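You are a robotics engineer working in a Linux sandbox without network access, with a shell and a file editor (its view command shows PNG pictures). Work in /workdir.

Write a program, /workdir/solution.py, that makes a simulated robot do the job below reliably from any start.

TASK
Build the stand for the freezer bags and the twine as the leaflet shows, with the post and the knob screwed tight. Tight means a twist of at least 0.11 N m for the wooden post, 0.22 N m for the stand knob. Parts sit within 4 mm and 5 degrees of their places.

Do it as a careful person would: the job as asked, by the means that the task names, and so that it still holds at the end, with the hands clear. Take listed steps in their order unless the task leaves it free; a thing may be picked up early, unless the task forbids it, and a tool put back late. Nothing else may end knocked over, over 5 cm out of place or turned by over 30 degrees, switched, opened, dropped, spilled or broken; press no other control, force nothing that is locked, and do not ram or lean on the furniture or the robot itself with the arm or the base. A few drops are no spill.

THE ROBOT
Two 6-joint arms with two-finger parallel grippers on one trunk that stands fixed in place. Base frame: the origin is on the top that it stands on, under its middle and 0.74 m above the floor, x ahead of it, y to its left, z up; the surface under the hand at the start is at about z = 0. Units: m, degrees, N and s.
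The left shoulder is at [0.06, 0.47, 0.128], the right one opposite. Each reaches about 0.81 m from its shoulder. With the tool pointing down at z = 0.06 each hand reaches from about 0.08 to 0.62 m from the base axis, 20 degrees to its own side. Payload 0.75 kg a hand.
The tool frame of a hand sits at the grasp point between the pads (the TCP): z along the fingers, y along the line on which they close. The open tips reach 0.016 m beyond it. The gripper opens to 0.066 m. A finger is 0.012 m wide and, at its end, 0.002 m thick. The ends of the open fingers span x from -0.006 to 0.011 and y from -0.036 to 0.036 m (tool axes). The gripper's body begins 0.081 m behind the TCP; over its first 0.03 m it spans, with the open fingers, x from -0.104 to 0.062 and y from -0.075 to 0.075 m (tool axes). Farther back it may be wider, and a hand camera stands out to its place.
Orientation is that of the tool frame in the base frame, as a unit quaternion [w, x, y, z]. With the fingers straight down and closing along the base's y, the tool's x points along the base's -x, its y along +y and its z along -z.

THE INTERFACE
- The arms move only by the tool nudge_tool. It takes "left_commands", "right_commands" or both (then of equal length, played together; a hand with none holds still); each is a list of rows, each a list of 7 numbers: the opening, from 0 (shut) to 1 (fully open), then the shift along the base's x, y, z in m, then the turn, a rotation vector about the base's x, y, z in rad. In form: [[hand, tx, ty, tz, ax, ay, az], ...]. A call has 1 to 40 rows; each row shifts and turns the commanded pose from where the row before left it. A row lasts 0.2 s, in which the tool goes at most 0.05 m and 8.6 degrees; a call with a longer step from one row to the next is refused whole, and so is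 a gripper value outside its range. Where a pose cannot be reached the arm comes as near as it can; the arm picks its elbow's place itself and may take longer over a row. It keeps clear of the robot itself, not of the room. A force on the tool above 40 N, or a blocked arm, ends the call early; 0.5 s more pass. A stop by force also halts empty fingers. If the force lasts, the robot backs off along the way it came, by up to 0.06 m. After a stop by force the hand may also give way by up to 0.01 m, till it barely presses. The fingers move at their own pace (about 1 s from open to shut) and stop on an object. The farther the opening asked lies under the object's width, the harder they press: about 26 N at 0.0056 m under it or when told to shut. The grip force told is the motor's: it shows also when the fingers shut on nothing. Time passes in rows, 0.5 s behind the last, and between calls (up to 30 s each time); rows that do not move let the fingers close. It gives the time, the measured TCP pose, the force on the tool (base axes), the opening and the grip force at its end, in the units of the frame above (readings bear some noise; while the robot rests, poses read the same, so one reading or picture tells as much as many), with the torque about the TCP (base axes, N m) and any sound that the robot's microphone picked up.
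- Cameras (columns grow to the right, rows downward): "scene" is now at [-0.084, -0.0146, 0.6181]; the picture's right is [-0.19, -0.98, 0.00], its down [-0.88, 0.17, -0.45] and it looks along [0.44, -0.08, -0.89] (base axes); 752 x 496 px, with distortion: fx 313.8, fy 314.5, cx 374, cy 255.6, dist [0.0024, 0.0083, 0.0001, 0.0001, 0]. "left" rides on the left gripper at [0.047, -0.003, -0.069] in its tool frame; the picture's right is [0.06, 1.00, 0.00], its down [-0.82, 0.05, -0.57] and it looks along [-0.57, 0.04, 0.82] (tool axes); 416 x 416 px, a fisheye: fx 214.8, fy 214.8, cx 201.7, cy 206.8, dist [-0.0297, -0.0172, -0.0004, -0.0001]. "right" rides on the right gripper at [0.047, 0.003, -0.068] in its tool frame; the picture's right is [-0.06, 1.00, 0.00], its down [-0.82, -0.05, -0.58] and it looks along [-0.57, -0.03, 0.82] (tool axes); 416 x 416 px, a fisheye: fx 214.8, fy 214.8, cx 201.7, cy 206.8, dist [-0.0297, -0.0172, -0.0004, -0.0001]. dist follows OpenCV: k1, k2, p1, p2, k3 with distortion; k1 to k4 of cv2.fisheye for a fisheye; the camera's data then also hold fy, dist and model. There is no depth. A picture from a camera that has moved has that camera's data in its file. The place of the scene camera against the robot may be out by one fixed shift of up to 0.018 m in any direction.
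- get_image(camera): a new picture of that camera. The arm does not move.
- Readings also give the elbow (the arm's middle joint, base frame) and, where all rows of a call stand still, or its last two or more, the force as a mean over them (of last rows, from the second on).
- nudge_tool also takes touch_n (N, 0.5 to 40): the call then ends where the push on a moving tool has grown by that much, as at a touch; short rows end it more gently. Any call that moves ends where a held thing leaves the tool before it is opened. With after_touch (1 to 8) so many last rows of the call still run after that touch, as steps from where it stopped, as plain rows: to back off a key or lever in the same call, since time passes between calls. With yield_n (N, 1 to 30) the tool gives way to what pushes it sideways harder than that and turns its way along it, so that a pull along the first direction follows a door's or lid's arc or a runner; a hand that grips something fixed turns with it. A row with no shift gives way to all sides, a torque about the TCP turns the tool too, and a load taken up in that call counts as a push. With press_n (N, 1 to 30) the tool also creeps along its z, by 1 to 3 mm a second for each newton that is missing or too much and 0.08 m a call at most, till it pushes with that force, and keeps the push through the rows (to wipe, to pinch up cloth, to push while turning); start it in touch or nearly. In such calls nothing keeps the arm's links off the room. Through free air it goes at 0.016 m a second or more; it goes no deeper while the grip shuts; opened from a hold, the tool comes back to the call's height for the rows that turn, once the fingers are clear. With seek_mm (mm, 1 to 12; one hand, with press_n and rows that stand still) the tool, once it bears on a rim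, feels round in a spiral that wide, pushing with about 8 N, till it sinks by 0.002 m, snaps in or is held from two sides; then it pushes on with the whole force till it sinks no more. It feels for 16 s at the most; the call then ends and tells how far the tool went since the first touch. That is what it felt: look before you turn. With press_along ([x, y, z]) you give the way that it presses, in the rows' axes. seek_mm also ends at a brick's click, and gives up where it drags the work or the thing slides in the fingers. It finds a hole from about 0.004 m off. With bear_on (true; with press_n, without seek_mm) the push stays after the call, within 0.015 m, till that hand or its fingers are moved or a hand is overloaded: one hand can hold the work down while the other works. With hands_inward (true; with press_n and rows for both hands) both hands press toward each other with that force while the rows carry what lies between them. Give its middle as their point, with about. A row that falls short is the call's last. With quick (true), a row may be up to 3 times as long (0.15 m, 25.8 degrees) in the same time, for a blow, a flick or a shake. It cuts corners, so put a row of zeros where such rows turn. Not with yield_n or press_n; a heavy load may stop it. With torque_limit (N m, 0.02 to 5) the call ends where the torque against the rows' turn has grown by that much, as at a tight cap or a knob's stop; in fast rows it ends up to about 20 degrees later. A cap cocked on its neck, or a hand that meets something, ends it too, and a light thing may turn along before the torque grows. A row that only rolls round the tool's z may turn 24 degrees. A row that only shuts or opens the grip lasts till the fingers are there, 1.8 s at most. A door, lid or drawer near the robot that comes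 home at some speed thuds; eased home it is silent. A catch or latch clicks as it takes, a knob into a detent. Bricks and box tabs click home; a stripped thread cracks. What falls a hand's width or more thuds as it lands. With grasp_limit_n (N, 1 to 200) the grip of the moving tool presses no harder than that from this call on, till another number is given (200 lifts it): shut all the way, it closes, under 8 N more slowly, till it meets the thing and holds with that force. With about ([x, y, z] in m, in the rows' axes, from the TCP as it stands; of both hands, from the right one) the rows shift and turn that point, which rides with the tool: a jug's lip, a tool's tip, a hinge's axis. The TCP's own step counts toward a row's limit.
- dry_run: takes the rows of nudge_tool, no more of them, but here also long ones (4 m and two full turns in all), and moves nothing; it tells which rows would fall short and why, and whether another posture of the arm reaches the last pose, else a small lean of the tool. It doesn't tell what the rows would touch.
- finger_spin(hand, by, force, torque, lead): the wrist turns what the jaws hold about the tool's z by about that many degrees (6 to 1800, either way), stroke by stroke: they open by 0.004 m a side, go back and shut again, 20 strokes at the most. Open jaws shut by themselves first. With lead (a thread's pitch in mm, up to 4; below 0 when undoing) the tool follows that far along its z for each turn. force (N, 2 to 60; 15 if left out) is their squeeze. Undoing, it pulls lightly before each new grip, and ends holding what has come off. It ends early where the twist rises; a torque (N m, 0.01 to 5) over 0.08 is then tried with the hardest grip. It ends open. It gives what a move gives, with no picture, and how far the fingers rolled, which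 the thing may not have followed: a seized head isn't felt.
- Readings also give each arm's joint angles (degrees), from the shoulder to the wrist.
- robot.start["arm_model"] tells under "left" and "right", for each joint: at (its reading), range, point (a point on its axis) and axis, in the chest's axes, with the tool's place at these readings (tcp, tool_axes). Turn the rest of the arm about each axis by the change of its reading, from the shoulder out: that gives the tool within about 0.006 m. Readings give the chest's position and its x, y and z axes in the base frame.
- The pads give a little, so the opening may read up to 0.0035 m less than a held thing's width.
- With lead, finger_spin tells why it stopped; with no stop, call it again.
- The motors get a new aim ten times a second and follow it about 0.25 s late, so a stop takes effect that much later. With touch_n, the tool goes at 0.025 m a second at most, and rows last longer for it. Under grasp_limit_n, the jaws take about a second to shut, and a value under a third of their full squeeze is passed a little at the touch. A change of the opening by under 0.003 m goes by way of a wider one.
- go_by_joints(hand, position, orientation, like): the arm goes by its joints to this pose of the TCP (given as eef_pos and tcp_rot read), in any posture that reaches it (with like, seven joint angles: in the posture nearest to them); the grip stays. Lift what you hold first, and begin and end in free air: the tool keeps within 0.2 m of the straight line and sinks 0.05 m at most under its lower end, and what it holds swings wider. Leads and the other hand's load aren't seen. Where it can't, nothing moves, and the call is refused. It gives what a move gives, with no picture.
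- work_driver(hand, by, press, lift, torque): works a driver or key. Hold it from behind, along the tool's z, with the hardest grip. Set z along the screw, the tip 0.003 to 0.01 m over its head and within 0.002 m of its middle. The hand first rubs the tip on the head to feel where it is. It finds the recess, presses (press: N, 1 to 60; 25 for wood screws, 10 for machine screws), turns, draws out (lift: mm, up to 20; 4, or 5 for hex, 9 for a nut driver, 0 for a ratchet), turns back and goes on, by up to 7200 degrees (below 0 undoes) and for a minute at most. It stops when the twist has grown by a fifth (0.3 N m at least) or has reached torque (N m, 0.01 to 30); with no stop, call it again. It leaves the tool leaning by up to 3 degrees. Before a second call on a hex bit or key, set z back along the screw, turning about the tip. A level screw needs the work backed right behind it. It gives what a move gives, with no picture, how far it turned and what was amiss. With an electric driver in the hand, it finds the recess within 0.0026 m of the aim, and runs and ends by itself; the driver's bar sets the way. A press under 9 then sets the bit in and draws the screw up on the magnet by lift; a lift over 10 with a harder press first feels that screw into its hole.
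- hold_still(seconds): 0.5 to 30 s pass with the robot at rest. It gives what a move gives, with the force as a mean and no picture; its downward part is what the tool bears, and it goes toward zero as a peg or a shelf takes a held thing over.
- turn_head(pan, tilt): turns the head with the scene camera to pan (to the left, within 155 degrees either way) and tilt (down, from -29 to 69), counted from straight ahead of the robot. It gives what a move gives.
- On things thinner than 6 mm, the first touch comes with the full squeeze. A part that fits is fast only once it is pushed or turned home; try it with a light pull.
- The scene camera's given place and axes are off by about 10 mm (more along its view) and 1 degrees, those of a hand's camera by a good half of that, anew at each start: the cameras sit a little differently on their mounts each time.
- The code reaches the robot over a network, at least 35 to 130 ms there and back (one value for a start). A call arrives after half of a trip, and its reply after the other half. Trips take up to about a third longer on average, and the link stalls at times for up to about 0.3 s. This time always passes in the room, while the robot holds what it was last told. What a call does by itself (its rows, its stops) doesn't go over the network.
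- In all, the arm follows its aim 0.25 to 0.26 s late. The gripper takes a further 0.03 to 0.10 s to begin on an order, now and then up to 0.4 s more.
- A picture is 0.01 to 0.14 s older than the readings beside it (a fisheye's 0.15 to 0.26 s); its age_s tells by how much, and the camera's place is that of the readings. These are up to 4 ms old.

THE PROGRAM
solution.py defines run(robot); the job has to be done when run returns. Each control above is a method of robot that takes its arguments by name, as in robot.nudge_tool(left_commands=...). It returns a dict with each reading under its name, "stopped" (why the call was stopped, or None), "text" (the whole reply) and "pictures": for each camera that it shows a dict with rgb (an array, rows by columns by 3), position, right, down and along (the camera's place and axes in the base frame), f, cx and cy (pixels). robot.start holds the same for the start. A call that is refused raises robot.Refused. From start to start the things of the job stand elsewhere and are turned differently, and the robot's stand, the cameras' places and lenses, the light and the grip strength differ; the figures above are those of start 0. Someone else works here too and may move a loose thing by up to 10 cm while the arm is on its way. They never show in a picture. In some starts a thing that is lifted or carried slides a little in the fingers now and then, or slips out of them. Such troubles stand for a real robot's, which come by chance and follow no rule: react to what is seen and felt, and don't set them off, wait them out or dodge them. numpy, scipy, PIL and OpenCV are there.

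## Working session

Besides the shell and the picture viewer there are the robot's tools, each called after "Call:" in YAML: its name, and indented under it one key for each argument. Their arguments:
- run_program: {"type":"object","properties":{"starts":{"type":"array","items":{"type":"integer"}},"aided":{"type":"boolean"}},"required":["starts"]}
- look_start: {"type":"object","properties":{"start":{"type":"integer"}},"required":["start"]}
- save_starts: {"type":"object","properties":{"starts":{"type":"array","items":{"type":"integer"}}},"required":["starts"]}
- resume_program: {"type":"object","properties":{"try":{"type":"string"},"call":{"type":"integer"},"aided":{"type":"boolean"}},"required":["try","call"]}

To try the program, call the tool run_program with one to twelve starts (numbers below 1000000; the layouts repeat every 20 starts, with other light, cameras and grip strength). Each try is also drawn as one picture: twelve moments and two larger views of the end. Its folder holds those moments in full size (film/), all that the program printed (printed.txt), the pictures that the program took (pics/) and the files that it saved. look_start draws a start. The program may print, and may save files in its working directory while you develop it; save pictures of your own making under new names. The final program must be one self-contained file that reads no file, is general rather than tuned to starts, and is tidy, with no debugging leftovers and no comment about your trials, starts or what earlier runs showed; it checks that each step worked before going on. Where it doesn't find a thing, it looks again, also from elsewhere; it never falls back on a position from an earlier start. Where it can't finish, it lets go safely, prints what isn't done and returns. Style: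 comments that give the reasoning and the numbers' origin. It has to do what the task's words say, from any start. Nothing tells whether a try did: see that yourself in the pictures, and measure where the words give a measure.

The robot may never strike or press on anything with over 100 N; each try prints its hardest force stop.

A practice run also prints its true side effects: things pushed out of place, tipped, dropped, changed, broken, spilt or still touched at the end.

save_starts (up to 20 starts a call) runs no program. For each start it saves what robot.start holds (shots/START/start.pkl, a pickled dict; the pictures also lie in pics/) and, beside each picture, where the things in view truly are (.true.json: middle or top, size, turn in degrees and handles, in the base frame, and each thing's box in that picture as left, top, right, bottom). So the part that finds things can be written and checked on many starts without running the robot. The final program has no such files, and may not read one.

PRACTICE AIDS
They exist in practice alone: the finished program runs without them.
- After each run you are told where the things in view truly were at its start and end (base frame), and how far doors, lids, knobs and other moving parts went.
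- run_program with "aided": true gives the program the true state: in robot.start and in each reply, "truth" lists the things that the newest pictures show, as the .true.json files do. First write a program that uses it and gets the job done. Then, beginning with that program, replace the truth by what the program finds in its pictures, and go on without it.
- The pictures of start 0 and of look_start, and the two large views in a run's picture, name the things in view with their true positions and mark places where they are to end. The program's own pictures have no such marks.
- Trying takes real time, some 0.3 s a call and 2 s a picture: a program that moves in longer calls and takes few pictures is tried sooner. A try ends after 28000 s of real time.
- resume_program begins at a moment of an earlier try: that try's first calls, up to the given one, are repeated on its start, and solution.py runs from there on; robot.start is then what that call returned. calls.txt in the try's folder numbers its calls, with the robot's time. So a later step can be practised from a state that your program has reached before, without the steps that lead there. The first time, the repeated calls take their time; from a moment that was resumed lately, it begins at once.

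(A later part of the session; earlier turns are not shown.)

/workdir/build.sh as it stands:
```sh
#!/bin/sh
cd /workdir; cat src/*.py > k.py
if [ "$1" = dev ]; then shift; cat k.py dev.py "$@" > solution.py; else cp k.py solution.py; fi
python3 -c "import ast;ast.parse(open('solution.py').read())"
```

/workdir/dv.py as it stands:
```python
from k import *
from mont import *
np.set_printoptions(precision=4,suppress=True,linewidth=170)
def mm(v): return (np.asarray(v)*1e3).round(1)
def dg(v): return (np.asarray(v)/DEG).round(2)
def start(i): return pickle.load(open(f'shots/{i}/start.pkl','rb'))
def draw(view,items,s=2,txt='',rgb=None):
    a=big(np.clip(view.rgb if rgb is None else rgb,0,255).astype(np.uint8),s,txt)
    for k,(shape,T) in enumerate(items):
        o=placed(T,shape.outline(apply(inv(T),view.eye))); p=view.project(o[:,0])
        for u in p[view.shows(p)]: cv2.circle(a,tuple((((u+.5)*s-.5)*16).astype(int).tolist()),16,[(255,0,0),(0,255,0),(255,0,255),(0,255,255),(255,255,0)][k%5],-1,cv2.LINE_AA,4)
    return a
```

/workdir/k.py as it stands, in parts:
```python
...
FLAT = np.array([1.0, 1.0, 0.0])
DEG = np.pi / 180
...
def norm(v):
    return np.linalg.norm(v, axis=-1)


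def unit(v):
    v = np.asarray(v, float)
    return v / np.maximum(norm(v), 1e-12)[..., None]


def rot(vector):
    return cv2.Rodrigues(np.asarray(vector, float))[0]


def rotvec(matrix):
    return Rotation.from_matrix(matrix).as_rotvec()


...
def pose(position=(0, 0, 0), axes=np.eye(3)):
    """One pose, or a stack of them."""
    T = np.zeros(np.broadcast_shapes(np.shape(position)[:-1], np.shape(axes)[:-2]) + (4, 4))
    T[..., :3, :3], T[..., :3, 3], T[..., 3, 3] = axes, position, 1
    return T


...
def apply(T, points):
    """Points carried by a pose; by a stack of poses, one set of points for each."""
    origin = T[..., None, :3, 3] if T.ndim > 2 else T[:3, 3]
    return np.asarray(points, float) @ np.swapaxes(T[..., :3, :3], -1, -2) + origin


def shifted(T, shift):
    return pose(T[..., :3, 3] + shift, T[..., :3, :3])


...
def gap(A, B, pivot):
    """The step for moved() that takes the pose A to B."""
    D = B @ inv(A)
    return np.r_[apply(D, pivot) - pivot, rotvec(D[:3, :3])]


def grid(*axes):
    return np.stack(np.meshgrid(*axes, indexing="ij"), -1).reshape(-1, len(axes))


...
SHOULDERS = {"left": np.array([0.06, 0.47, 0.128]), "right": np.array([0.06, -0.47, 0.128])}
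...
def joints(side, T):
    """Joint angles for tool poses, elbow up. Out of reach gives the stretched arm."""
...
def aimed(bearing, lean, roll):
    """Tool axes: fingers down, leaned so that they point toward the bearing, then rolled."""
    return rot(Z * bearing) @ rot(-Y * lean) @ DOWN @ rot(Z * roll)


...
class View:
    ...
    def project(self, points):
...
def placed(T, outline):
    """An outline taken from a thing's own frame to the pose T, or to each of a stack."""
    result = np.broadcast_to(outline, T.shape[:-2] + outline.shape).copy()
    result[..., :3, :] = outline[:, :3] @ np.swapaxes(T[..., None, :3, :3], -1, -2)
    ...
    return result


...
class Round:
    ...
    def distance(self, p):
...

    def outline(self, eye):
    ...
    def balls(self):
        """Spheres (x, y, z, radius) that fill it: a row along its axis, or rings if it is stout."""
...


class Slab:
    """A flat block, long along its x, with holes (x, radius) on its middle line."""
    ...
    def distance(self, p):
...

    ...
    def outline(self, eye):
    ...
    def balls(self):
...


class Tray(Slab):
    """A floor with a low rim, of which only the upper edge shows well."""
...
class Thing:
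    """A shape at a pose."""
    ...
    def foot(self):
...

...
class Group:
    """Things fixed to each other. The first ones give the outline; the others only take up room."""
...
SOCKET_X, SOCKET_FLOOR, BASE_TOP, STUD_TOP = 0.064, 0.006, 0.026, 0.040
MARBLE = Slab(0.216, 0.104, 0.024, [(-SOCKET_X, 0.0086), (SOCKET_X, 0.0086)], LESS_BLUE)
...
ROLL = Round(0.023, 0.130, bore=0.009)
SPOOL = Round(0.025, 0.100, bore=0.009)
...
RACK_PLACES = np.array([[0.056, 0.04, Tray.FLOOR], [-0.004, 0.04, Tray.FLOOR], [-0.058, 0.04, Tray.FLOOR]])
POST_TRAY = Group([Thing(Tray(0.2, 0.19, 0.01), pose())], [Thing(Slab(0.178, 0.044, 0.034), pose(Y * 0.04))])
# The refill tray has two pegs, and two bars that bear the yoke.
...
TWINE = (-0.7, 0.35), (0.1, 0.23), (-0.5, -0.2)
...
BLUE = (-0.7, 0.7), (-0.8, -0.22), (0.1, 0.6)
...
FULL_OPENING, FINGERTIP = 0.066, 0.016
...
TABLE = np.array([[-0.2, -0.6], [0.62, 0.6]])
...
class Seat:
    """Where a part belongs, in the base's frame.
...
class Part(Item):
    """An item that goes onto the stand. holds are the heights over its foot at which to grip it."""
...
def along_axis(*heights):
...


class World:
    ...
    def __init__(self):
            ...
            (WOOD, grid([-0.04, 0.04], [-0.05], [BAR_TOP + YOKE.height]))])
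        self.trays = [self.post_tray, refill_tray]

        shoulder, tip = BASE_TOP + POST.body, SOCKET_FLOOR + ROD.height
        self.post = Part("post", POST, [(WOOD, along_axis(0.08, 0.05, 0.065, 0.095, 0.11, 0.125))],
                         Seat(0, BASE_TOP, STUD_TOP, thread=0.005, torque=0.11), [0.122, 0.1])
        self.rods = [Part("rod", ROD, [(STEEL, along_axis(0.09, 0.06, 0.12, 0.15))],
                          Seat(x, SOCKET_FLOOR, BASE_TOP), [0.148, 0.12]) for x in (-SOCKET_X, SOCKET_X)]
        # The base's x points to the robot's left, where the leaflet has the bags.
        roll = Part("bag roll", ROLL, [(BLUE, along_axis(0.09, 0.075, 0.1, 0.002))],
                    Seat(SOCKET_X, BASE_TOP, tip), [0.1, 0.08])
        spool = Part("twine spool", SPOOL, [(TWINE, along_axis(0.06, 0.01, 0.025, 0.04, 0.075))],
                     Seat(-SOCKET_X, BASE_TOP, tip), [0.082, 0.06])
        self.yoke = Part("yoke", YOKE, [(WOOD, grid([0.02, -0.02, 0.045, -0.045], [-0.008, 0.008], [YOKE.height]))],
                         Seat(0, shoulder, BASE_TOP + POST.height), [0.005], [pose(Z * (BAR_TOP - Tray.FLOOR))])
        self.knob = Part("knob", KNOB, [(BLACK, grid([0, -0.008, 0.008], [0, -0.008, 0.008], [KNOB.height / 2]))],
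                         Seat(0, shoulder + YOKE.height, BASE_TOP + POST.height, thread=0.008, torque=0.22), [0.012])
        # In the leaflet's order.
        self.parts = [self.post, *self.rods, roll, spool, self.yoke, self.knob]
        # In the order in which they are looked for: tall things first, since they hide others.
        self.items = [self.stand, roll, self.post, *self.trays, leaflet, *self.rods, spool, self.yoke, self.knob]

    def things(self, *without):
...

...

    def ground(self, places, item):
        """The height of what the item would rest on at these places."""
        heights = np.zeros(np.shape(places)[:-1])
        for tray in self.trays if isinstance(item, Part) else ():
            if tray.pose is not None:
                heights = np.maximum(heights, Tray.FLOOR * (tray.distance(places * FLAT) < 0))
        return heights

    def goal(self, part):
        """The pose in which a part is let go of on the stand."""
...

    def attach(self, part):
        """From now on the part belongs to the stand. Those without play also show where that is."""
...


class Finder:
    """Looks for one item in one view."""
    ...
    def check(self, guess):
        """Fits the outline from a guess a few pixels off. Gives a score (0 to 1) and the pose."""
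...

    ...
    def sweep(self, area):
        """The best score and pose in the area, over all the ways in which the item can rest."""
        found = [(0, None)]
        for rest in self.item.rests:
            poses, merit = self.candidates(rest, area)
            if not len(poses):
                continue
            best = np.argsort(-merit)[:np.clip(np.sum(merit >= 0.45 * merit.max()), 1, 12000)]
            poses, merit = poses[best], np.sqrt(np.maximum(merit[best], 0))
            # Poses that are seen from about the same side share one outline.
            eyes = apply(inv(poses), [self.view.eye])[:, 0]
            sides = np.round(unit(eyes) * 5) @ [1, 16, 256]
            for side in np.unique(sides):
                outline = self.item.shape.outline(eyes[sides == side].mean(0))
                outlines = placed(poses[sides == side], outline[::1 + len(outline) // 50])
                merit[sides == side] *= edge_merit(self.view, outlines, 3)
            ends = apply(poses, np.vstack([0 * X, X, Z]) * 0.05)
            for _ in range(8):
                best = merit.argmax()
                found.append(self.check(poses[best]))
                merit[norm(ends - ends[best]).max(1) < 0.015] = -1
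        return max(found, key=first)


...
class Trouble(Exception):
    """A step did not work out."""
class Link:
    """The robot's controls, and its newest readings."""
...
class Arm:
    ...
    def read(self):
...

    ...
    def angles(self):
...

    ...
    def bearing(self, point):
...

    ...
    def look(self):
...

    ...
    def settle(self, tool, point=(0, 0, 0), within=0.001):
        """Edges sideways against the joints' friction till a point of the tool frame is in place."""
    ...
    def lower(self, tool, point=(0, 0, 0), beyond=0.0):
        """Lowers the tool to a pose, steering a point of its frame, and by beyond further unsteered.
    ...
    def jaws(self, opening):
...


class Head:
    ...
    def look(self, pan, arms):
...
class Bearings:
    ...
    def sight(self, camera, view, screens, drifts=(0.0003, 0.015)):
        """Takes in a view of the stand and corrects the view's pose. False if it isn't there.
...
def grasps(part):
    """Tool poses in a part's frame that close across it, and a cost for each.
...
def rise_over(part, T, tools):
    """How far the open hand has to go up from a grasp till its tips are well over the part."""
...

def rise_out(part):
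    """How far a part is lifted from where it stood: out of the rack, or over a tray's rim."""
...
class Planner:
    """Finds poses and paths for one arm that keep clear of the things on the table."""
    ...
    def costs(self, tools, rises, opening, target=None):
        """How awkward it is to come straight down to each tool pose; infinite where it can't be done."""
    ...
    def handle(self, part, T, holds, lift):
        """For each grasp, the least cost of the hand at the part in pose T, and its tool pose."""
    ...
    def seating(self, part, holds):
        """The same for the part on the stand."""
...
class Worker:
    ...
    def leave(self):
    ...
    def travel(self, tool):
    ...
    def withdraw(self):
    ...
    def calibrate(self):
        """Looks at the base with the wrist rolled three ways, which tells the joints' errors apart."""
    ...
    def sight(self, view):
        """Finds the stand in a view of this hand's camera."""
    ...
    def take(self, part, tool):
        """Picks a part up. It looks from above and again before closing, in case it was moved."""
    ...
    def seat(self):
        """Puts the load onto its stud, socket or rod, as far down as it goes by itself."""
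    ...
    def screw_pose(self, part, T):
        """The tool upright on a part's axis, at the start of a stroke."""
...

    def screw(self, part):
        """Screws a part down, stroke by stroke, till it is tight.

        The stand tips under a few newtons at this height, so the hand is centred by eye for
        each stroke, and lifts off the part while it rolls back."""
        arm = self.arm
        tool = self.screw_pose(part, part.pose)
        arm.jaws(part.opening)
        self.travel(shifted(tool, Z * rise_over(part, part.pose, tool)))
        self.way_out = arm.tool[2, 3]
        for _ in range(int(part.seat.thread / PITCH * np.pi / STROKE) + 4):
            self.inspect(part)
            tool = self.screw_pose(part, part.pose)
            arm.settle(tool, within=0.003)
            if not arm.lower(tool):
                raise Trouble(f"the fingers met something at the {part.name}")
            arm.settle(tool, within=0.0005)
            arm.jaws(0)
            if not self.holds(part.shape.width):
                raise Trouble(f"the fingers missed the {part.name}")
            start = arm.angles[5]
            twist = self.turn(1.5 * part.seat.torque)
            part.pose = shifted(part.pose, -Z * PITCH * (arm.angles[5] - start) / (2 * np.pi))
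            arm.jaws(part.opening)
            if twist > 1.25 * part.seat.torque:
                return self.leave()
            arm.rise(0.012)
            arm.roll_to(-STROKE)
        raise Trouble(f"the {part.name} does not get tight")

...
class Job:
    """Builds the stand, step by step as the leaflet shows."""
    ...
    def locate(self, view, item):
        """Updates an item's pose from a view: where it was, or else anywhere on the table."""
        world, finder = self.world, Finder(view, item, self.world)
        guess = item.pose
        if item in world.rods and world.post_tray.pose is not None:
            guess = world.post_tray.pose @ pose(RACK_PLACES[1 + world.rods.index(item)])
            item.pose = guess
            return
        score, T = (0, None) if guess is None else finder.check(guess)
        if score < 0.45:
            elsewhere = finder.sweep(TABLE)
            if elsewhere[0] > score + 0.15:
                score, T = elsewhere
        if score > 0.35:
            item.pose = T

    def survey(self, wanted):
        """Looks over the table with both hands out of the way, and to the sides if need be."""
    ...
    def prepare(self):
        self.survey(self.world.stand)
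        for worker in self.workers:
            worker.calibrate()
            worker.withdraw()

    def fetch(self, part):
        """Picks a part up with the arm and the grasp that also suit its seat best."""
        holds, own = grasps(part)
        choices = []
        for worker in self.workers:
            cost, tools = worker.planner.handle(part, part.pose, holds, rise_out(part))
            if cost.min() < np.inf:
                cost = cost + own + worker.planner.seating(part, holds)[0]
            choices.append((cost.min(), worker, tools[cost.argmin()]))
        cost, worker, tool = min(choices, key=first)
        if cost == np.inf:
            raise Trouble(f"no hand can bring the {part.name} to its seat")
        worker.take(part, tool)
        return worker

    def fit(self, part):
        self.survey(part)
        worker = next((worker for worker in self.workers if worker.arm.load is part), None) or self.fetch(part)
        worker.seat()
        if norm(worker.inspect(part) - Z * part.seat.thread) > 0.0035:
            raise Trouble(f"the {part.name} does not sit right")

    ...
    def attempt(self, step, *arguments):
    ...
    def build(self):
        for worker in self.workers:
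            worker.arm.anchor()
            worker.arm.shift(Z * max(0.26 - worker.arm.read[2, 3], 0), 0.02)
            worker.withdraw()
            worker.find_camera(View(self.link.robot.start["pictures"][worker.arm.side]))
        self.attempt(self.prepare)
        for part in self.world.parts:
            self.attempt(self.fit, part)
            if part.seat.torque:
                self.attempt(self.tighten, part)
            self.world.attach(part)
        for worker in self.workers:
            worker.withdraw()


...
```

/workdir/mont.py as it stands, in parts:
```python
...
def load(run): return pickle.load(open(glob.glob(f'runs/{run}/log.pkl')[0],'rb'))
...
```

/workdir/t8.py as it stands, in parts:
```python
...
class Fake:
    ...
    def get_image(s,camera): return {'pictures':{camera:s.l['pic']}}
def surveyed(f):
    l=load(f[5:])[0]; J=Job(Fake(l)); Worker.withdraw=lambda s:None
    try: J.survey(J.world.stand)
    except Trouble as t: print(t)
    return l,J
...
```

View /workdir/v/a.png

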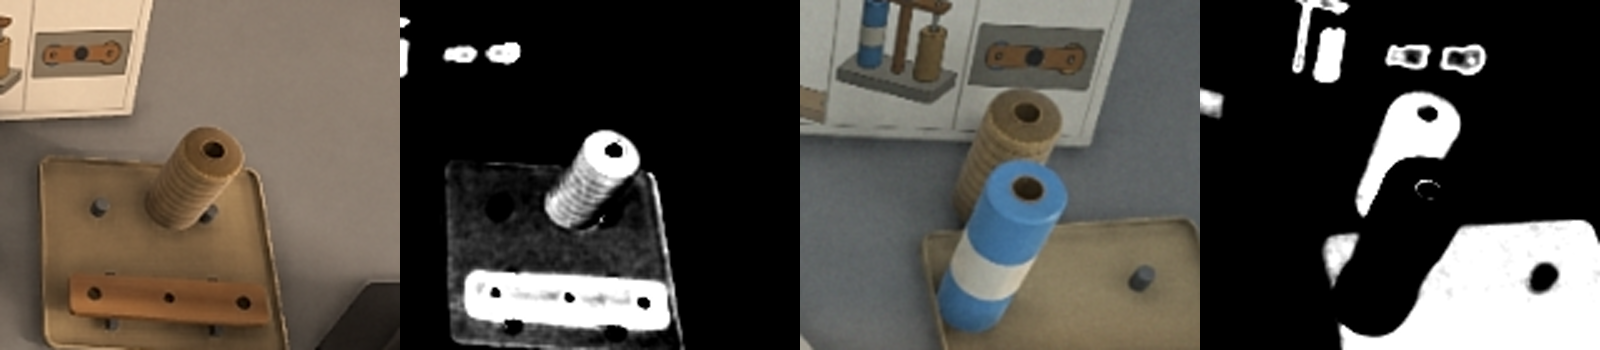

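```bash
cd /workdir && cat > ed.py <<'E'
import glob
def sub(n,a,b):
    f=glob.glob(f'/workdir/src/{n}*')[0] if str(n)[0].isdigit() else '/workdir/'+n; s=open(f).read()
    assert s.count(a)==1,(f,s.count(a),a[:70]); open(f,'w').write(s.replace(a,b))
def between(n,a,z,b):
    "replace from the start of a up to (not including) z"
    f=glob.glob(f'/workdir/src/{n}*')[0] if str(n)[0].isdigit() else '/workdir/'+n; s=open(f).read()
    assert s.count(a)==1,(f,s.count(a),a[:70]); i=s.index(a); j=s.index(z,i+1) if z else len(s); open(f,'w').write(s[:i]+b+s[j:])
E
python3 - <<'E'
from ed import *
sub(40,'''                found.append(self.check(poses[best]))
''','''                score, T = self.check(poses[best])
                if not isinstance(self.item, Part) or self.world.has_room(self.item, T):
                    found.append((score, T))
''')
sub(40,'''    def ground(self, places, item):''','''    def has_room(self, part, T):
        """Whether a part could be there without being inside another thing."""
        return self.distance(apply(T, part.shape.balls()[:, :3]), part, *self.trays).min() > 0

    def racked(self, part):
        """The pose that the post or a rod has in the rack; None for the other things."""
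        users = [self.post, *self.rods]
        if part in users and self.post_tray.pose is not None:
            return pose(apply(self.post_tray.pose, RACK_PLACES[users.index(part)]))
        return None

    def ground(self, places, item):''')
sub(40,"[self.stand, roll, self.post, *self.trays, leaflet, *self.rods, spool, self.yoke, self.knob]","[self.stand, roll, *self.trays, leaflet, self.post, *self.rods, spool, self.yoke, self.knob]")
between(80,'''        world, finder = self.world, Finder''','''    def survey''','''        world, finder = self.world, Finder(view, item, self.world)
        if item in world.rods:
            item.pose = world.racked(item)
            return
        guesses = [T for T in (item.pose, world.racked(item)) if T is not None]
        score, T = max([(0, None), *map(finder.check, guesses)], key=first)
        if score < 0.6:
            elsewhere = finder.sweep(TABLE)
            if elsewhere[0] > score + 0.15:
                score, T = elsewhere
        if score > 0.35:
            item.pose = T

''')
sub(80,'''            worker.calibrate()
            worker.withdraw()
''','''            worker.calibrate()
            worker.withdraw()
        # The scene camera's own error is known now, so everything is placed afresh.
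        for item in self.world.things(self.world.stand):
            item.pose = None
''')
sub('t8.py',"    try: J.survey(J.world.stand)","    t=[t for t in l['truth'] if 'marble' in t['name']][0]; J.world.stand.pose=pose(np.array(t['centre'])*FLAT,rot(Z*(t['yaw']%180)*DEG))\n    try: J.survey(J.world.stand)")
E
./build.sh; python3 t8.py
cat > t10.py <<'E'
# offline planner test
from t8 import *
WW=pickle.load(open('v/worlds.pkl','rb'))
for f in fs:
    l=load(f[5:])[0]; J=Job(Fake(l)); W=J.world; out=[]; t0=time.time()
    for i,T in zip(W.items,WW[f[-2:]]): i.pose=T
    for p in W.parts:
        if p.pose is None: W.attach(p); continue
        holds,own=grasps(p); ch=[]
        for w in J.workers:
            c,t=w.planner.handle(p,p.pose,holds,rise_out(p)); c2=w.planner.seating(p,holds)[0] if c.min()<np.inf else c
            k=(c+c2+own).argmin(); ch.append((c[k]+c2[k]+own[k],w.arm.side[0],c[k],c2[k],np.arcsin(holds[k][0,2]),k//9))
        b=min(ch); out.append(f"{p.name.split()[-1][:3]} {b[1]} {b[2]:.0f}+{b[3]:.0f} {b[4]:.1f}{'*'*b[5]}")
        if p.seat.torque:
            p.pose=W.goal(p); cs=[]
            for w in J.workers: t=w.screw_pose(p,p.pose); cs.append(float(w.planner.costs(t[None],rise_over(p,p.pose,t),p.opening)[0]))
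            out[-1]+=f' S{min(cs):.0f}'
        W.attach(p)
    print(f[-2:],'|'.join(out),f'{time.time()-t0:.0f}s')
E
python3 t10.py
```

```text
21 ba 85 0|ro 89 7|tr 97 3|tr 100 5|le 72 -|po 76 3|ro 65 3|ro 63 3|sp 84 4|yo 99 5|kn 100 5 4s
22 ba 93 0|ro 100 3|tr 99 2|tr 100 3|le 96 -|po 93 5|ro 78 2|ro 87 0|sp 80 4|yo 98 3|kn 100 2 3s
23 ba 99 0|ro 97 2|tr 91 18|tr 100 5|le 100 -|po 84 3|ro 42 18|ro 46 18|sp 74 1|yo 98 3|kn 100 4 4s
24 ba 79 0|ro 56 18|tr 92 15|tr 80 20|le 52 -|po 83 11|ro 74 15|ro 72 15|sp 80 14|yo 88 29|kn 100 8 3s
25 ba 94 0|ro 88 5|tr 99 3|tr 100 3|le 91 -|po 72 1|ro 83 3|ro 96 3|sp 89 3|yo 97 4|kn 42 1 3s
26 ba 96 0|ro 80 1|tr 97 3|tr 100 2|le 83 -|po 79 3|ro 78 3|ro 74 3|sp 68 3|yo 91 1|kn 100 5 3s
27 ba 87 0|ro 85 5|tr 96 7|tr 100 1|le 96 -|po 58 9|ro 61 7|ro 70 7|sp 82 4|yo 95 2|kn 100 3 2s
28 ba 99 0|ro 88 6|tr 99 3|tr 99 4|le 89 -|po 84 2|ro 74 3|ro 74 4|sp 64 15|yo 94 2|kn 100 4 3s
29 ba 78 0|ro 76 9|tr 100 2|tr 98 14|le 87 -|po 84 3|ro 44 3|ro 51 3|sp 75 7|yo 100 3|kn 100 3 3s
30 ba 82 0|ro 62 0|tr 98 8|tr 97 13|le 81 -|po 68 5|ro 87 8|ro 70 8|sp 78 7|yo 95 2|kn 97 2 3s
31 ba 91 0|ro 95 1|tr 99 6|tr 99 1|le 89 -|po 86 3|ro 56 5|ro 50 4|sp 74 1|yo 96 1|kn 100 1 3s
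32 ba 98 0|ro 87 1|tr 94 4|tr 99 6|le 97 -|po 84 4|ro 94 4|ro 86 5|sp 77 3|yo 100 4|kn 75 3 3s
33 ba 80 0|ro 93 3|tr 95 16|tr 100 5|le 93 -|po 84 2|ro 53 15|ro 48 17|sp 74 5|yo 96 5|kn 95 2 4s
34 ba 87 0|ro 84 4|tr 96 8|tr 98 2|le 81 -|po 89 2|ro 80 8|ro 59 9|sp 81 2|yo 89 3|kn 97 1 5s
35 ba 88 0|ro 65 0|tr 90 1|tr 100 0|le 97 -|po 75 1|ro 57 1|ro 77 1|sp 65 7|yo 95 2|kn 95 1 4s
36 ba 94 0|ro 73 4|tr 95 3|tr 86 7|le 72 10|po 86 2|ro 75 3|ro 85 3|sp 44 36|yo 97 3|kn 91 6 4s
37 ba 85 0|ro 92 3|tr 91 3|tr 59 6|le 90 -|po 95 2|ro 79 3|ro 88 4|sp 69 4|yo 97 2|kn 89 4 3s
38 ba 90 0|ro 86 2|tr 97 4|tr 98 3|le 97 4|po 84 2|ro 84 5|ro 86 5|sp 73 5|yo 100 3|kn 100 3 4s
39 ba 95 0|ro 92 2|tr 95 5|tr 99 1|le 100 -|po 95 3|ro 76 4|ro 80 4|sp 77 3|yo 99 3|kn 100 4 4s
46 ba 80 0|ro 54 3|tr 97 2|tr 100 0|le 78 -|po 92 3|ro 80 1|ro 44 2|sp 75 7|yo 88 0|kn 100 3 4s
21 pos l 4+4 0.6 Sinf|rod l 4+4 0.6|rod l 4+4 0.6|rol l inf+inf 0.0|spo r 4+5 -0.6|yok r 4+3 0.3|kno r 4+4 0.3 Sinf 1s
22 pos l 4+4 0.3 S5|rod l 4+4 -0.6|rod l 4+4 0.3|rol r 5+5 0.3|spo r 4+5 0.3|yok r 3+3 0.0|kno l 4+4 0.3 S4 1s
23 pos l 4+4 0.3 S5|rod l 4+4 0.6|rod l 4+4 0.0|rol l 5+4 -0.8|spo r 4+5 -0.6|yok r 3+4 -0.3|kno l 4+4 0.3 S5 1s
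24 pos l 4+4 0.6 S5|rod l 4+5 -0.8|rod l 4+4 0.6|rol l 5+4 0.6|spo r 4+5 0.3|yok r 4+3 0.0|kno r 4+4 0.0 S4 1s
25 pos l 4+4 0.6 S6|rod l 4+4 0.6|rod l 4+4 0.6|rol l inf+inf 0.0|spo r 4+5 0.3|yok r 4+3 0.3|kno r 4+3 0.6 Sinf 1s
26 pos l 4+4 0.0 S5|rod l 4+4 -0.3|rod l 4+4 0.0|rol l 5+4 -0.8|spo r 4+5 -0.3|yok r 4+3 0.3|kno l 4+4 0.0 S4 1s
27 pos l 4+4 0.0 S5|rod l 4+4 0.0|rod l 4+4 -0.3|rol l 4+5 0.6|spo r 5+4 0.6|yok r 3+4 -0.6|kno l 4+4 0.0 S4 1s
28 pos l 4+4 0.0 S5|rod l 4+4 0.3|rod l 4+4 0.0|rol r 4+5 -1.1|spo r 4+5 0.3|yok r 3+4 -0.3|kno l 4+4 0.0 S4 1s
29 pos l 4+4 0.6 S5|rod l 4+5 -0.8|rod l 4+4 0.3|rol r 4+5 -1.1|spo r 4+5 0.3|yok r 3+3 0.0|kno r 4+4 0.0 S4 1s
30 pos l 4+4 0.0 S5|rod l 4+4 0.3|rod l 4+4 0.0|rol l 5+5 0.6|spo r 4+5 -0.3|yok r 3+4 0.0|kno l 4+4 -0.3 S4 1s
31 pos l 4+4 0.0 S5|rod l 4+4 0.3|rod l 4+4 0.0|rol r 4+5 -1.1|spo r 4+5 -0.6|yok r 4+4 -0.6|kno l 4+4 0.3 S4 1s
32 pos l 4+4 0.0 S5|rod l 4+4 0.0|rod l 4+4 0.0|rol l 5+5 0.3|spo r 4+5 0.3|yok r 3+4 -0.3|kno l 4+4 0.0 S4 1s
33 pos l 4+4 0.3 S5|rod l 4+4 -0.3|rod l 4+4 0.0|rol l 5+5 0.8|spo r 4+5 0.3|yok r 4+3 0.3|kno l 4+4 -0.3 S5 1s
34 pos l 4+4 0.0 S5|rod l 4+4 0.0|rod l 4+4 0.0|rol r 4+5 -0.8|spo r 4+4 0.6|yok r 4+6 -0.6|kno l 4+4 0.0 S4 1s
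35 pos l 4+4 0.6 S5|rod l 4+4 -0.8|rod l 4+4 0.6|rol r 5+6 0.3|spo r 4+5 0.3|yok r 4+3 0.0|kno l 4+3 0.6 S4 1s
36 pos l 4+4 0.3 S5|rod l 4+4 -0.6|rod l 4+4 0.3|rol r 4+5 -1.1|spo r 4+5 0.3|yok r 3+3 0.0|kno l 4+4 -0.3 S4 1s
37 pos l 4+4 0.0 S5|rod l 4+4 0.0|rod l 4+4 0.0|rol r 4+6 -1.1*|spo l 4+5 0.6|yok r 3+4 -0.3|kno l 4+4 -0.3 S4 1s
38 pos l 4+4 0.6 S5|rod l 4+5 0.8|rod l 4+4 0.3|rol r 4+5 -0.8|spo r 4+5 0.3|yok r 3+3 0.0|kno r 4+4 0.0 S4 1s
39 pos l 4+4 0.3 S5|rod l 4+4 -0.3|rod l 4+4 0.3|rol l 4+5 0.8|spo r 4+5 0.3|yok r 3+4 0.0|kno l 4+4 -0.3 S5 1s
46 pos l 4+4 0.0 S5|rod l 4+4 -0.3|rod l 4+4 0.0|rol l 5+4 -0.8|spo r 4+5 0.3|yok r 4+3 0.3|kno l 4+4 0.0 S4 1s
```

```bash
cd /workdir && python3 - <<'E'
from ed import *
sub(30,"Group([Thing(Tray(0.2, 0.19, 0.01), pose())], [Thing(Slab(0.178, 0.044, 0.034), pose(Y * 0.04))])","Group([Thing(Tray(0.2, 0.19, 0.01), pose()), Thing(Slab(0.178, 0.044, 0.03), pose([0, 0.04, Tray.FLOOR]))])")
sub(40,'''        # The base's x points to the robot's left, where the leaflet has the bags.
        roll = Part("bag roll", ROLL, [(BLUE, along_axis(0.09, 0.075, 0.1, 0.002))],
                    Seat(SOCKET_X, BASE_TOP, tip), [0.1, 0.08])
        spool = Part("twine spool", SPOOL, [(TWINE, along_axis(0.06, 0.01, 0.025, 0.04, 0.075))],
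                     Seat(-SOCKET_X, BASE_TOP, tip), [0.082, 0.06])
''','''        self.roll = Part("bag roll", ROLL, [(BLUE, along_axis(0.09, 0.075, 0.1, 0.002))],
                         Seat(SOCKET_X, BASE_TOP, tip), [0.1, 0.08])
        self.spool = Part("twine spool", SPOOL, [(TWINE, along_axis(0.06, 0.01, 0.025, 0.04, 0.075))],
                          Seat(-SOCKET_X, BASE_TOP, tip), [0.082, 0.06])
''')
sub(40,"*self.rods, roll, spool, self.yoke","*self.rods, self.roll, self.spool, self.yoke")
sub(40,"[self.stand, roll, *self.trays, leaflet, self.post, *self.rods, spool, self.yoke, self.knob]","[self.stand, self.roll, *self.trays, leaflet, self.post, *self.rods,\n                      self.spool, self.yoke, self.knob]")
sub(70,'''    def screw(self, part):''','''    def screwing(self, part):
        """What it costs this hand (see Planner.costs) to screw a part on the stand."""
        goal = self.world.goal(part)
        tools = self.screw_pose(part, goal)[None]
        return self.planner.costs(tools, rise_over(part, goal, tools), part.opening)[0]

    def draw_base(self, shift):
        """Slides the base along the table by its stud. At 1.4 kg it is too heavy to lift."""
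        arm, stand = self.arm, self.world.stand
        goal = stand.foot + shift
        # The fingertips stay 4 mm over the marble.
        tools = pose(stand.foot + Z * (BASE_TOP + 0.008), [aimed(arm.bearing(goal), lean, 0) for lean in (0, 0.2, 0.4)])
        tools = tools @ pose(-Z * (FINGERTIP - 0.004))
        grasp = inv(stand.pose) @ tools[self.planner.costs(tools, 0.04, 0.03).argmin()]
        arm.jaws(0.03)
        self.travel(shifted(stand.pose @ grasp, Z * 0.04))
        self.sight(arm.look())
        self.way_out = arm.tool[2, 3]
        arm.lower(stand.pose @ grasp)
        arm.settle(stand.pose @ grasp)
        arm.jaws(0)
        if not self.holds(0.008):
            raise Trouble("the fingers missed the base's stud")
        offset = stand.foot - arm.tool[:3, 3]
        # The soft arm has to be led by some 30 mm before the base follows.
        for _ in range(int((norm(shift) + 0.05) / 0.008)):
            left = (goal - offset - arm.tool[:3, 3]) * FLAT
            if left @ unit(shift) < 0.004:
                break
            arm.shift(0.008 * unit(left), 0.004)
        arm.shift((arm.read - arm.command)[:3, 3] * FLAT)
        stand.pose = shifted(stand.pose, (arm.tool[:3, 3] + offset - stand.foot) * FLAT)
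        arm.jaws(0.03)
        self.way_out += 0.03
        self.leave()
        self.sight(arm.look())

    def screw(self, part):''')
sub(80,'''    def fetch(self, part):''','''    def draw_near(self):
        """Slides the base, if need be, by the least that lets a hand stand upright over the knob."""
        world = self.world
        if any(worker.screwing(world.knob) < np.inf for worker in self.workers):
            return
        self.survey(world.stand)
        corners = apply(world.stand.pose, MARBLE.balls()[:, :3])
        for shift in sorted(grid(*[np.arange(-0.12, 0.121, 0.006)] * 2, [0]), key=norm):
            for worker in self.workers:
                # Upright at the knob's height, a hand reaches 0.51 m from its shoulder.
                if norm((world.stand.foot + shift - SHOULDERS[worker.arm.side]) * FLAT) > 0.5:
                    continue
                room = np.array([thing.distance(corners + np.linspace(0, 1, 9)[:, None, None] * shift).min(1)
                                 for thing in world.things(world.stand)])
                if np.all(room >= np.minimum(room[:, :1], 0.03)):
                    return worker.draw_base(shift)
        raise Trouble("the base is too far off, and hemmed in")

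    def choose_sides(self):
        """The base is the same end for end, so the roll and the spool each get the handier rod."""
        world, costs = self.world, []
        for _ in range(2):
            world.roll.seat, world.spool.seat = world.spool.seat, world.roll.seat
            costs.append(sum(min(self.plan(part)[0], 100) for part in (world.roll, world.spool)
                             if part.pose is not None))
        if costs[0] < costs[1]:
            world.roll.seat, world.spool.seat = world.spool.seat, world.roll.seat

    def fetch(self, part):''')
between(80,'''    def fetch(self, part):''','''        worker.seat()''','''    def plan(self, part):
        """The arm and the grasp that suit both a part's place and its seat best: cost, worker, tool pose."""
        holds, own = grasps(part)
        choices = []
        for worker in self.workers:
            cost, tools = worker.planner.handle(part, part.pose, holds, rise_out(part))
            cost = cost + own + worker.planner.seating(part, holds)[0]
            choices.append((cost.min(), worker, tools[cost.argmin()]))
        return min(choices, key=first)

    def fetch(self, part):
        if part is self.world.roll:
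            self.choose_sides()
        cost, worker, tool = self.plan(part)
        if cost == np.inf:
            raise Trouble(f"no hand can bring the {part.name} to its seat")
        worker.take(part, tool)
        return worker

    def fit(self, part):
        self.survey(part)
        worker = next((worker for worker in self.workers if worker.arm.load is part), None) or self.fetch(part)
''')
sub(80,'''        self.attempt(self.prepare)
''','''        self.attempt(self.prepare)
        self.attempt(self.draw_near)
''')
E
cat > dev.py <<'E'

# ======== dev hooks (print only; the program itself never uses the truth)
import sys, pickle, time, traceback
np.set_printoptions(precision=3,suppress=True,linewidth=200)
LOG=[]; TRUTH=[[]]; NC=[0]; FITS=[]
NAMES={'marble base':'marble base','post':'wooden post','bag roll':'freezer bag roll','twine spool':'twine spool','yoke':'wooden yoke','knob':'stand knob','post tray':'post tray','refill tray':'refill tray','leaflet':'bag stand leaflet','rod':'pointed rod'}
def mm(v): return '('+' '.join(f'{x:.1f}' for x in np.ravel(v)*1e3)+')'
def dg(v): return '<'+' '.join(f'{x:.1f}' for x in np.ravel(v)/DEG)+'>'
def P(*a): print(f'[{NC[0]}]',*a)
_call=Link.call
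def _c(self,control,**kw):
    NC[0]+=1; r=_call(self,control,**kw)
    if r.get('truth'): TRUTH[0]=r['truth']
    if r.get('stopped'): P('  stopped:',r['stopped'][:150])
    for k in r:
        if not k.startswith(('left_','right_','chest','head p')) and k not in('t','stopped','text','truth','pictures','taken','stops so far') and not k.startswith('stopped') and 'joints allow' not in k: P('  KEY',k,':',str(r[k])[:150])
    if control=='get_image':
        LOG.append(dict(cam=kw['camera'],tag=f'c{NC[0]}',pic=r['pictures'][kw['camera']],r={k:v for k,v in self.reading.items() if k not in('pictures','text','truth')},truth=r.get('truth'),fits=[]))
    return r
Link.call=_c
def truth(item,T):
    h=item.shape.height/2 if hasattr(item.shape,'height') else .02
    c=apply(T,Z*h); ts=sorted([t for t in TRUTH[0] if t['name']==NAMES[item.name]],key=lambda t:norm(c-t['centre']))
    return (ts[0] if ts else None),c
def terr(item,T):
    if T is None: return 'None'
    t,c=truth(item,T)
    return f"err{mm(c-t['centre'])} tilt{t['tilt']} z{t['foot_top_z'][0]}" if t else ''
_search=search
def search(view,shape,guess,cov,screens=(),pivot=None):
    f=_search(view,shape,guess,cov,screens,pivot); FITS.append(f)
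    if LOG:
        o=placed(f.pose,shape.outline(apply(inv(f.pose),view.eye)))
        LOG[-1]['fits'].append(dict(px=view.project(o[:,0]),shape=[k for k,v in globals().items() if v is shape],guess=guess.copy(),cov=cov,pivot=pivot,view=view.pose.copy(),pose=f.pose,blind=view.blind>0,support=f.support))
    return f
def sup(n=1): return '/'.join(f'{f.support:.2f}:{f.count:.0f}' for f in FITS[-n:])
def wrap(cls,name,after=None,before=None):
    f=getattr(cls,name)
    def g(s,*a,**k):
        b=before(s,*a,**k) if before else None
        try: r=f(s,*a,**k)
        except Trouble:
            if after and cls is Worker: P('  FAILED',name,sup(2))
            raise
        if after: after(s,r,b,*a,**k)
        return r
    setattr(cls,name,g)
wrap(Bearings,'sight',lambda s,r,b,c,v,*a,**k:P(' sight',getattr(c,'side','head'),r,sup(),'moved',mm((s.stand.foot-b)[:2]),terr(s.stand,s.stand.pose),'trim',mm(c.trim[:3,3]),dg(rotvec(c.trim[:3,:3]))),lambda s,*a,**k:s.stand.foot.copy())
wrap(Worker,'spot',lambda s,r,b,v,p,*a,**k:P(' spot',p.name,sup(),'moved',mm(apply(p.pose,Z*p.shape.height/2)-apply(b,Z*p.shape.height/2)),dg(p.pose[:2,2]),terr(p,p.pose)),lambda s,v,p,*a,**k:p.pose)
wrap(Worker,'see_load',lambda s,r,b,v:P(' load',sup(2),'w',s.arm.width,'slid',mm(gap(b,s.arm.grip,0*Z)[:3]),dg(gap(b,s.arm.grip,0*Z)[3:]),terr(s.arm.load,s.arm.tool@s.arm.grip)),lambda s,v:s.arm.grip)
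wrap(Arm,'lower',lambda s,r,b,t,p=(0,0,0),*a,**k:P('  lower',r,NC[0]-b,'off',mm(apply(s.tool,p)-apply(t,p)),dg(gap(s.tool,t,0*Z)[3:])),lambda *a,**k:NC[0])
wrap(Planner,'route',lambda s,r,b,t:P('  route',s.arm.side,len(r),f'{time.process_time()-b:.1f}s',(r[-1]/DEG).round()),lambda *a:time.process_time())
wrap(Worker,'inspect',lambda s,r,b,p:P(' inspect',p.name,mm(r)))
wrap(Worker,'turn',lambda s,r,b,*a:P(' turn',r,mm(s.arm.tool[:3,3]-s.world.stand.foot),'F',s.arm.link.reading[s.arm.side+'_force']))
def _roll(s,r,b,a,*x,**k):
    if abs(a-b)<6*DEG or not r: P('  tq',round(s.twist,3),'lag',dg(joints(s.side,s.command)[5]-s.angles[5]),dg(s.angles[5]),[t['yaw'] for t in TRUTH[0] if t['name'] in('wooden post','stand knob','marble base')])
wrap(Arm,'roll_to',_roll,lambda s,*a,**k:s.angles[5])
wrap(Job,'survey',lambda s,r,b,w:P('survey',' '.join(f"{i.name.split()[-1][:4]}:"+('None' if i.pose is None else (lambda t,c:f"{norm((c-t['centre'])[:2])*1e3:.0f}" if t else mm(c[:2]))(*truth(i,i.pose))) for i in s.world.items if i.name!='leaflet')))
def _step(s,step,*a):
    P('==',step.__name__,*[p.name for p in a],'t',s.link.reading['t'])
wrap(Job,'attempt',None,_step)
_run=run
class Tee:
    def __init__(s,so): s.f=open('out.txt','w',buffering=1); s.so=so; s.b=''
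    def write(s,t):
        s.f.write(t); s.b+=t
        if s.b.endswith('\n'):
            if not s.b.startswith('['): s.so.write(f'[{NC[0]}] '+s.b[:160].rstrip()+'\n')
            s.b=''
    def flush(s): pass
def run(robot):
    so=sys.stdout; sys.stdout=Tee(so)
    try:
        TRUTH[0]=robot.start.get('truth') or []; _run(robot)
    except Exception: traceback.print_exc(file=sys.stdout.f); print('CRASH')
    finally: pickle.dump(LOG,open('log.pkl','wb')); sys.stdout=so
E
./build.sh; python3 t8.py 23 24 33 30 27; ./build.sh dev
```

```text
23 ba 99 0|ro 97 2|tr 74 5|tr 100 5|le 100 -|po 82 4|ro 84 5|ro 80 5|sp 74 1|yo 98 3|kn 100 4 4s
24 ba 79 0|ro 56 18|tr 75 11|tr 80 20|le 52 -|po 89 8|ro 82 11|ro 52 12|sp 80 14|yo 88 29|kn 100 8 3s
27 ba 87 0|ro 85 5|tr 77 7|tr 100 1|le 96 -|po 63 8|ro 62 7|ro 70 7|sp 82 4|yo 95 2|kn 100 3 2s
30 ba 82 0|ro 62 0|tr 76 8|tr 97 13|le 81 -|po 68 7|ro 91 9|ro 70 8|sp 78 7|yo 95 2|kn 97 2 2s
33 ba 80 0|ro 93 3|tr 74 4|tr 100 5|le 93 -|po 82 3|ro 80 4|ro 65 5|sp 74 5|yo 96 5|kn 95 2 2s
```

Call:
run_program:
  starts: [0,1,2,4]
  aided: true

```text
start 0: the program ran to its end; ended at 390 s after 308 calls; force stops 0; side effects: none; picture: runs/022_start0/film.png
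truly, at the start (base frame, m): marble base middle [0.208, -0.012, 0.02], turned -177.0 degrees; pointed rod middle [0.341, 0.272, 0.093], turned -80.0 degrees; pointed rod middle [0.351, 0.219, 0.093], turned -80.0 degrees; freezer bag roll middle [0.209, -0.163, 0.065], turned -21.0 degrees; twine spool middle [0.383, -0.13, 0.05], turned -17.0 degrees; wooden yoke middle [0.273, -0.363, 0.021], turned -96.0 degrees; wooden post middle [0.362, 0.16, 0.085], turned 100.0 degrees; stand knob middle [0.438, -0.03, 0.012], turned 102.0 degrees; post tray middle [0.312, 0.208, 0.017], turned -80.0 degrees; bag stand leaflet middle [0.591, -0.084, 0.133], turned -91.0 degrees; refill tray middle [0.322, -0.368, 0.01], turned -96.0 degrees
truly, at the end (base frame, m): marble base middle [0.209, -0.016, 0.02], turned -180.0 degrees; pointed rod middle [0.341, 0.272, 0.093], turned -80.0 degrees; pointed rod middle [0.144, -0.016, 0.095], turned -173.0 degrees; freezer bag roll middle [0.209, -0.163, 0.065], turned -21.0 degrees; twine spool middle [0.383, -0.13, 0.05], turned -17.0 degrees; wooden yoke middle [0.273, -0.363, 0.021], turned -96.0 degrees; wooden post middle [0.209, -0.016, 0.107], turned 93.0 degrees; stand knob middle [0.438, -0.03, 0.012], turned 102.0 degrees; post tray middle [0.312, 0.208, 0.017], turned -80.0 degrees; refill tray middle [0.322, -0.368, 0.01], turned -96.0 degrees; bag stand leaflet middle [0.591, -0.084, 0.133], turned -91.0 degrees
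[191] Trying again, since the post is not right down
[277] Trying again, since the rod does not sit right
[286] Trying again, since the rod is not where it was
[308] Given up, since the rod is not where it was

start 1: the program ran to its end; ended at 539 s after 419 calls; force stops 0; side effects: bs rod1 is still touched; picture: runs/022_start1/film.png
truly, at the start (base frame, m): marble base middle [0.386, -0.028, 0.02], turned -138.0 degrees; pointed rod middle [0.395, 0.341, 0.093], turned -78.0 degrees; pointed rod middle [0.406, 0.288, 0.093], turned -78.0 degrees; freezer bag roll middle [0.423, -0.258, 0.069], turned -129.0 degrees; twine spool middle [0.22, -0.242, 0.05], turned 8.0 degrees; wooden yoke middle [0.337, -0.272, 0.021], turned -89.0 degrees; wooden post middle [0.418, 0.229, 0.085], turned 102.0 degrees; stand knob middle [0.216, 0.055, 0.012], turned -177.0 degrees; post tray middle [0.367, 0.276, 0.017], turned -78.0 degrees; refill tray middle [0.387, -0.271, 0.01], turned -89.0 degrees; bag stand leaflet middle [0.628, 0.029, 0.133], turned -89.0 degrees
truly, at the end (base frame, m): marble base middle [0.326, -0.049, 0.02], turned -142.0 degrees; pointed rod middle [0.395, 0.341, 0.093], turned -78.0 degrees; pointed rod middle [0.406, 0.289, 0.15], turned -78.0 degrees; freezer bag roll middle [0.423, -0.258, 0.069], turned -129.0 degrees; twine spool middle [0.22, -0.242, 0.05], turned 8.0 degrees; wooden yoke middle [0.337, -0.272, 0.021], turned -89.0 degrees; wooden post middle [0.326, -0.049, 0.107], turned 5.0 degrees; stand knob middle [0.216, 0.055, 0.012], turned -177.0 degrees; post tray middle [0.367, 0.276, 0.017], turned -78.0 degrees; refill tray middle [0.387, -0.271, 0.01], turned -89.0 degrees; bag stand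 leaflet middle [0.628, 0.029, 0.133], turned -89.0 degrees; blue dish cloth middle [0.29, -0.748, 0.019], its own corners [[0.385, -0.808, 0.004], [0.338, -0.716, 0.002], [0.253, -0.657, 0.001], [0.249, -0.858, 0.002]], 26% lying open
[134] Trying again, since the post does not sit right
[193] Trying again, since the post does not sit right
[359] Trying again, since the fingers missed the rod
[388] Trying again, since the fingers missed the rod
[419] Given up, since the rod can't be seated as it is held

start 2: the program ran to its end; ended at 403 s after 318 calls; force stops 0; side effects: none; picture: runs/022_start2/film.png
truly, at the start (base frame, m): marble base middle [0.189, -0.057, 0.02], turned 39.0 degrees; pointed rod middle [0.461, 0.344, 0.093], turned -99.0 degrees; pointed rod middle [0.453, 0.29, 0.093], turned -99.0 degrees; freezer bag roll middle [0.509, -0.337, 0.065], turned -100.0 degrees; twine spool middle [0.457, -0.165, 0.05], turned -24.0 degrees; wooden yoke middle [0.305, -0.295, 0.021], turned -90.0 degrees; wooden post middle [0.443, 0.231, 0.085], turned 81.0 degrees; stand knob middle [0.477, 0.087, 0.012], turned -170.0 degrees; refill tray middle [0.355, -0.295, 0.01], turned -90.0 degrees; post tray middle [0.413, 0.293, 0.017], turned -99.0 degrees; bag stand leaflet middle [0.644, 0.006, 0.133], turned -88.0 degrees
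truly, at the end (base frame, m): marble base middle [0.189, -0.062, 0.02], turned 37.0 degrees; pointed rod middle [0.461, 0.344, 0.093], turned -99.0 degrees; pointed rod middle [0.453, 0.29, 0.093], turned -99.0 degrees; freezer bag roll middle [0.509, -0.337, 0.065], turned -100.0 degrees; twine spool middle [0.457, -0.165, 0.05], turned -24.0 degrees; wooden yoke middle [0.305, -0.295, 0.021], turned -90.0 degrees; wooden post middle [0.189, -0.062, 0.107], turned -24.0 degrees; stand knob middle [0.477, 0.087, 0.012], turned -170.0 degrees; post tray middle [0.413, 0.293, 0.017], turned -99.0 degrees; refill tray middle [0.355, -0.295, 0.01], turned -90.0 degrees
[114] Trying again, since the left arm stopped: left hand out of reach, approached as far as the arm can
[267] Trying again, since the post is not right down
[291] Trying again, since the post is not right down
[318] Given up, since the post is not right down

start 4: the program ran to its end; ended at 336 s after 242 calls; force stops 0; side effects: bs rod1 is still touched; picture: runs/022_start4/film.png
truly, at the start (base frame, m): marble base middle [0.297, -0.087, 0.02], turned -92.0 degrees; pointed rod middle [0.335, 0.308, 0.093], turned -80.0 degrees; pointed rod middle [0.345, 0.255, 0.093], turned -80.0 degrees; freezer bag roll middle [0.178, 0.046, 0.065], turned -14.0 degrees; twine spool middle [0.404, -0.219, 0.05], turned -145.0 degrees; wooden yoke middle [0.256, -0.387, 0.021], turned -95.0 degrees; wooden post middle [0.355, 0.196, 0.085], turned 100.0 degrees; stand knob middle [0.44, -0.097, 0.012], turned -145.0 degrees; post tray middle [0.306, 0.244, 0.017], turned -80.0 degrees; bag stand leaflet middle [0.591, -0.034, 0.133], turned -92.0 degrees; refill tray middle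 [0.306, -0.391, 0.01], turned -95.0 degrees
truly, at the end (base frame, m): marble base middle [0.293, -0.09, 0.02], turned -92.0 degrees; pointed rod middle [0.335, 0.308, 0.093], turned -80.0 degrees; pointed rod middle [0.324, 0.419, 0.241], turned 62.0 degrees; freezer bag roll middle [0.178, 0.046, 0.065], turned -14.0 degrees; twine spool middle [0.404, -0.219, 0.05], turned -145.0 degrees; wooden yoke middle [0.256, -0.387, 0.021], turned -95.0 degrees; wooden post middle [0.293, -0.09, 0.107], turned 24.0 degrees; stand knob middle [0.44, -0.097, 0.012], turned -145.0 degrees; refill tray middle [0.306, -0.391, 0.01], turned -95.0 degrees; post tray middle [0.306, 0.244, 0.017], turned -80.0 degrees
[235] Trying again, since the rod can't be seated as it is held
[240] Trying again, since the rod can't be seated as it is held
[242] Given up, since the rod can't be seated as it is held
```

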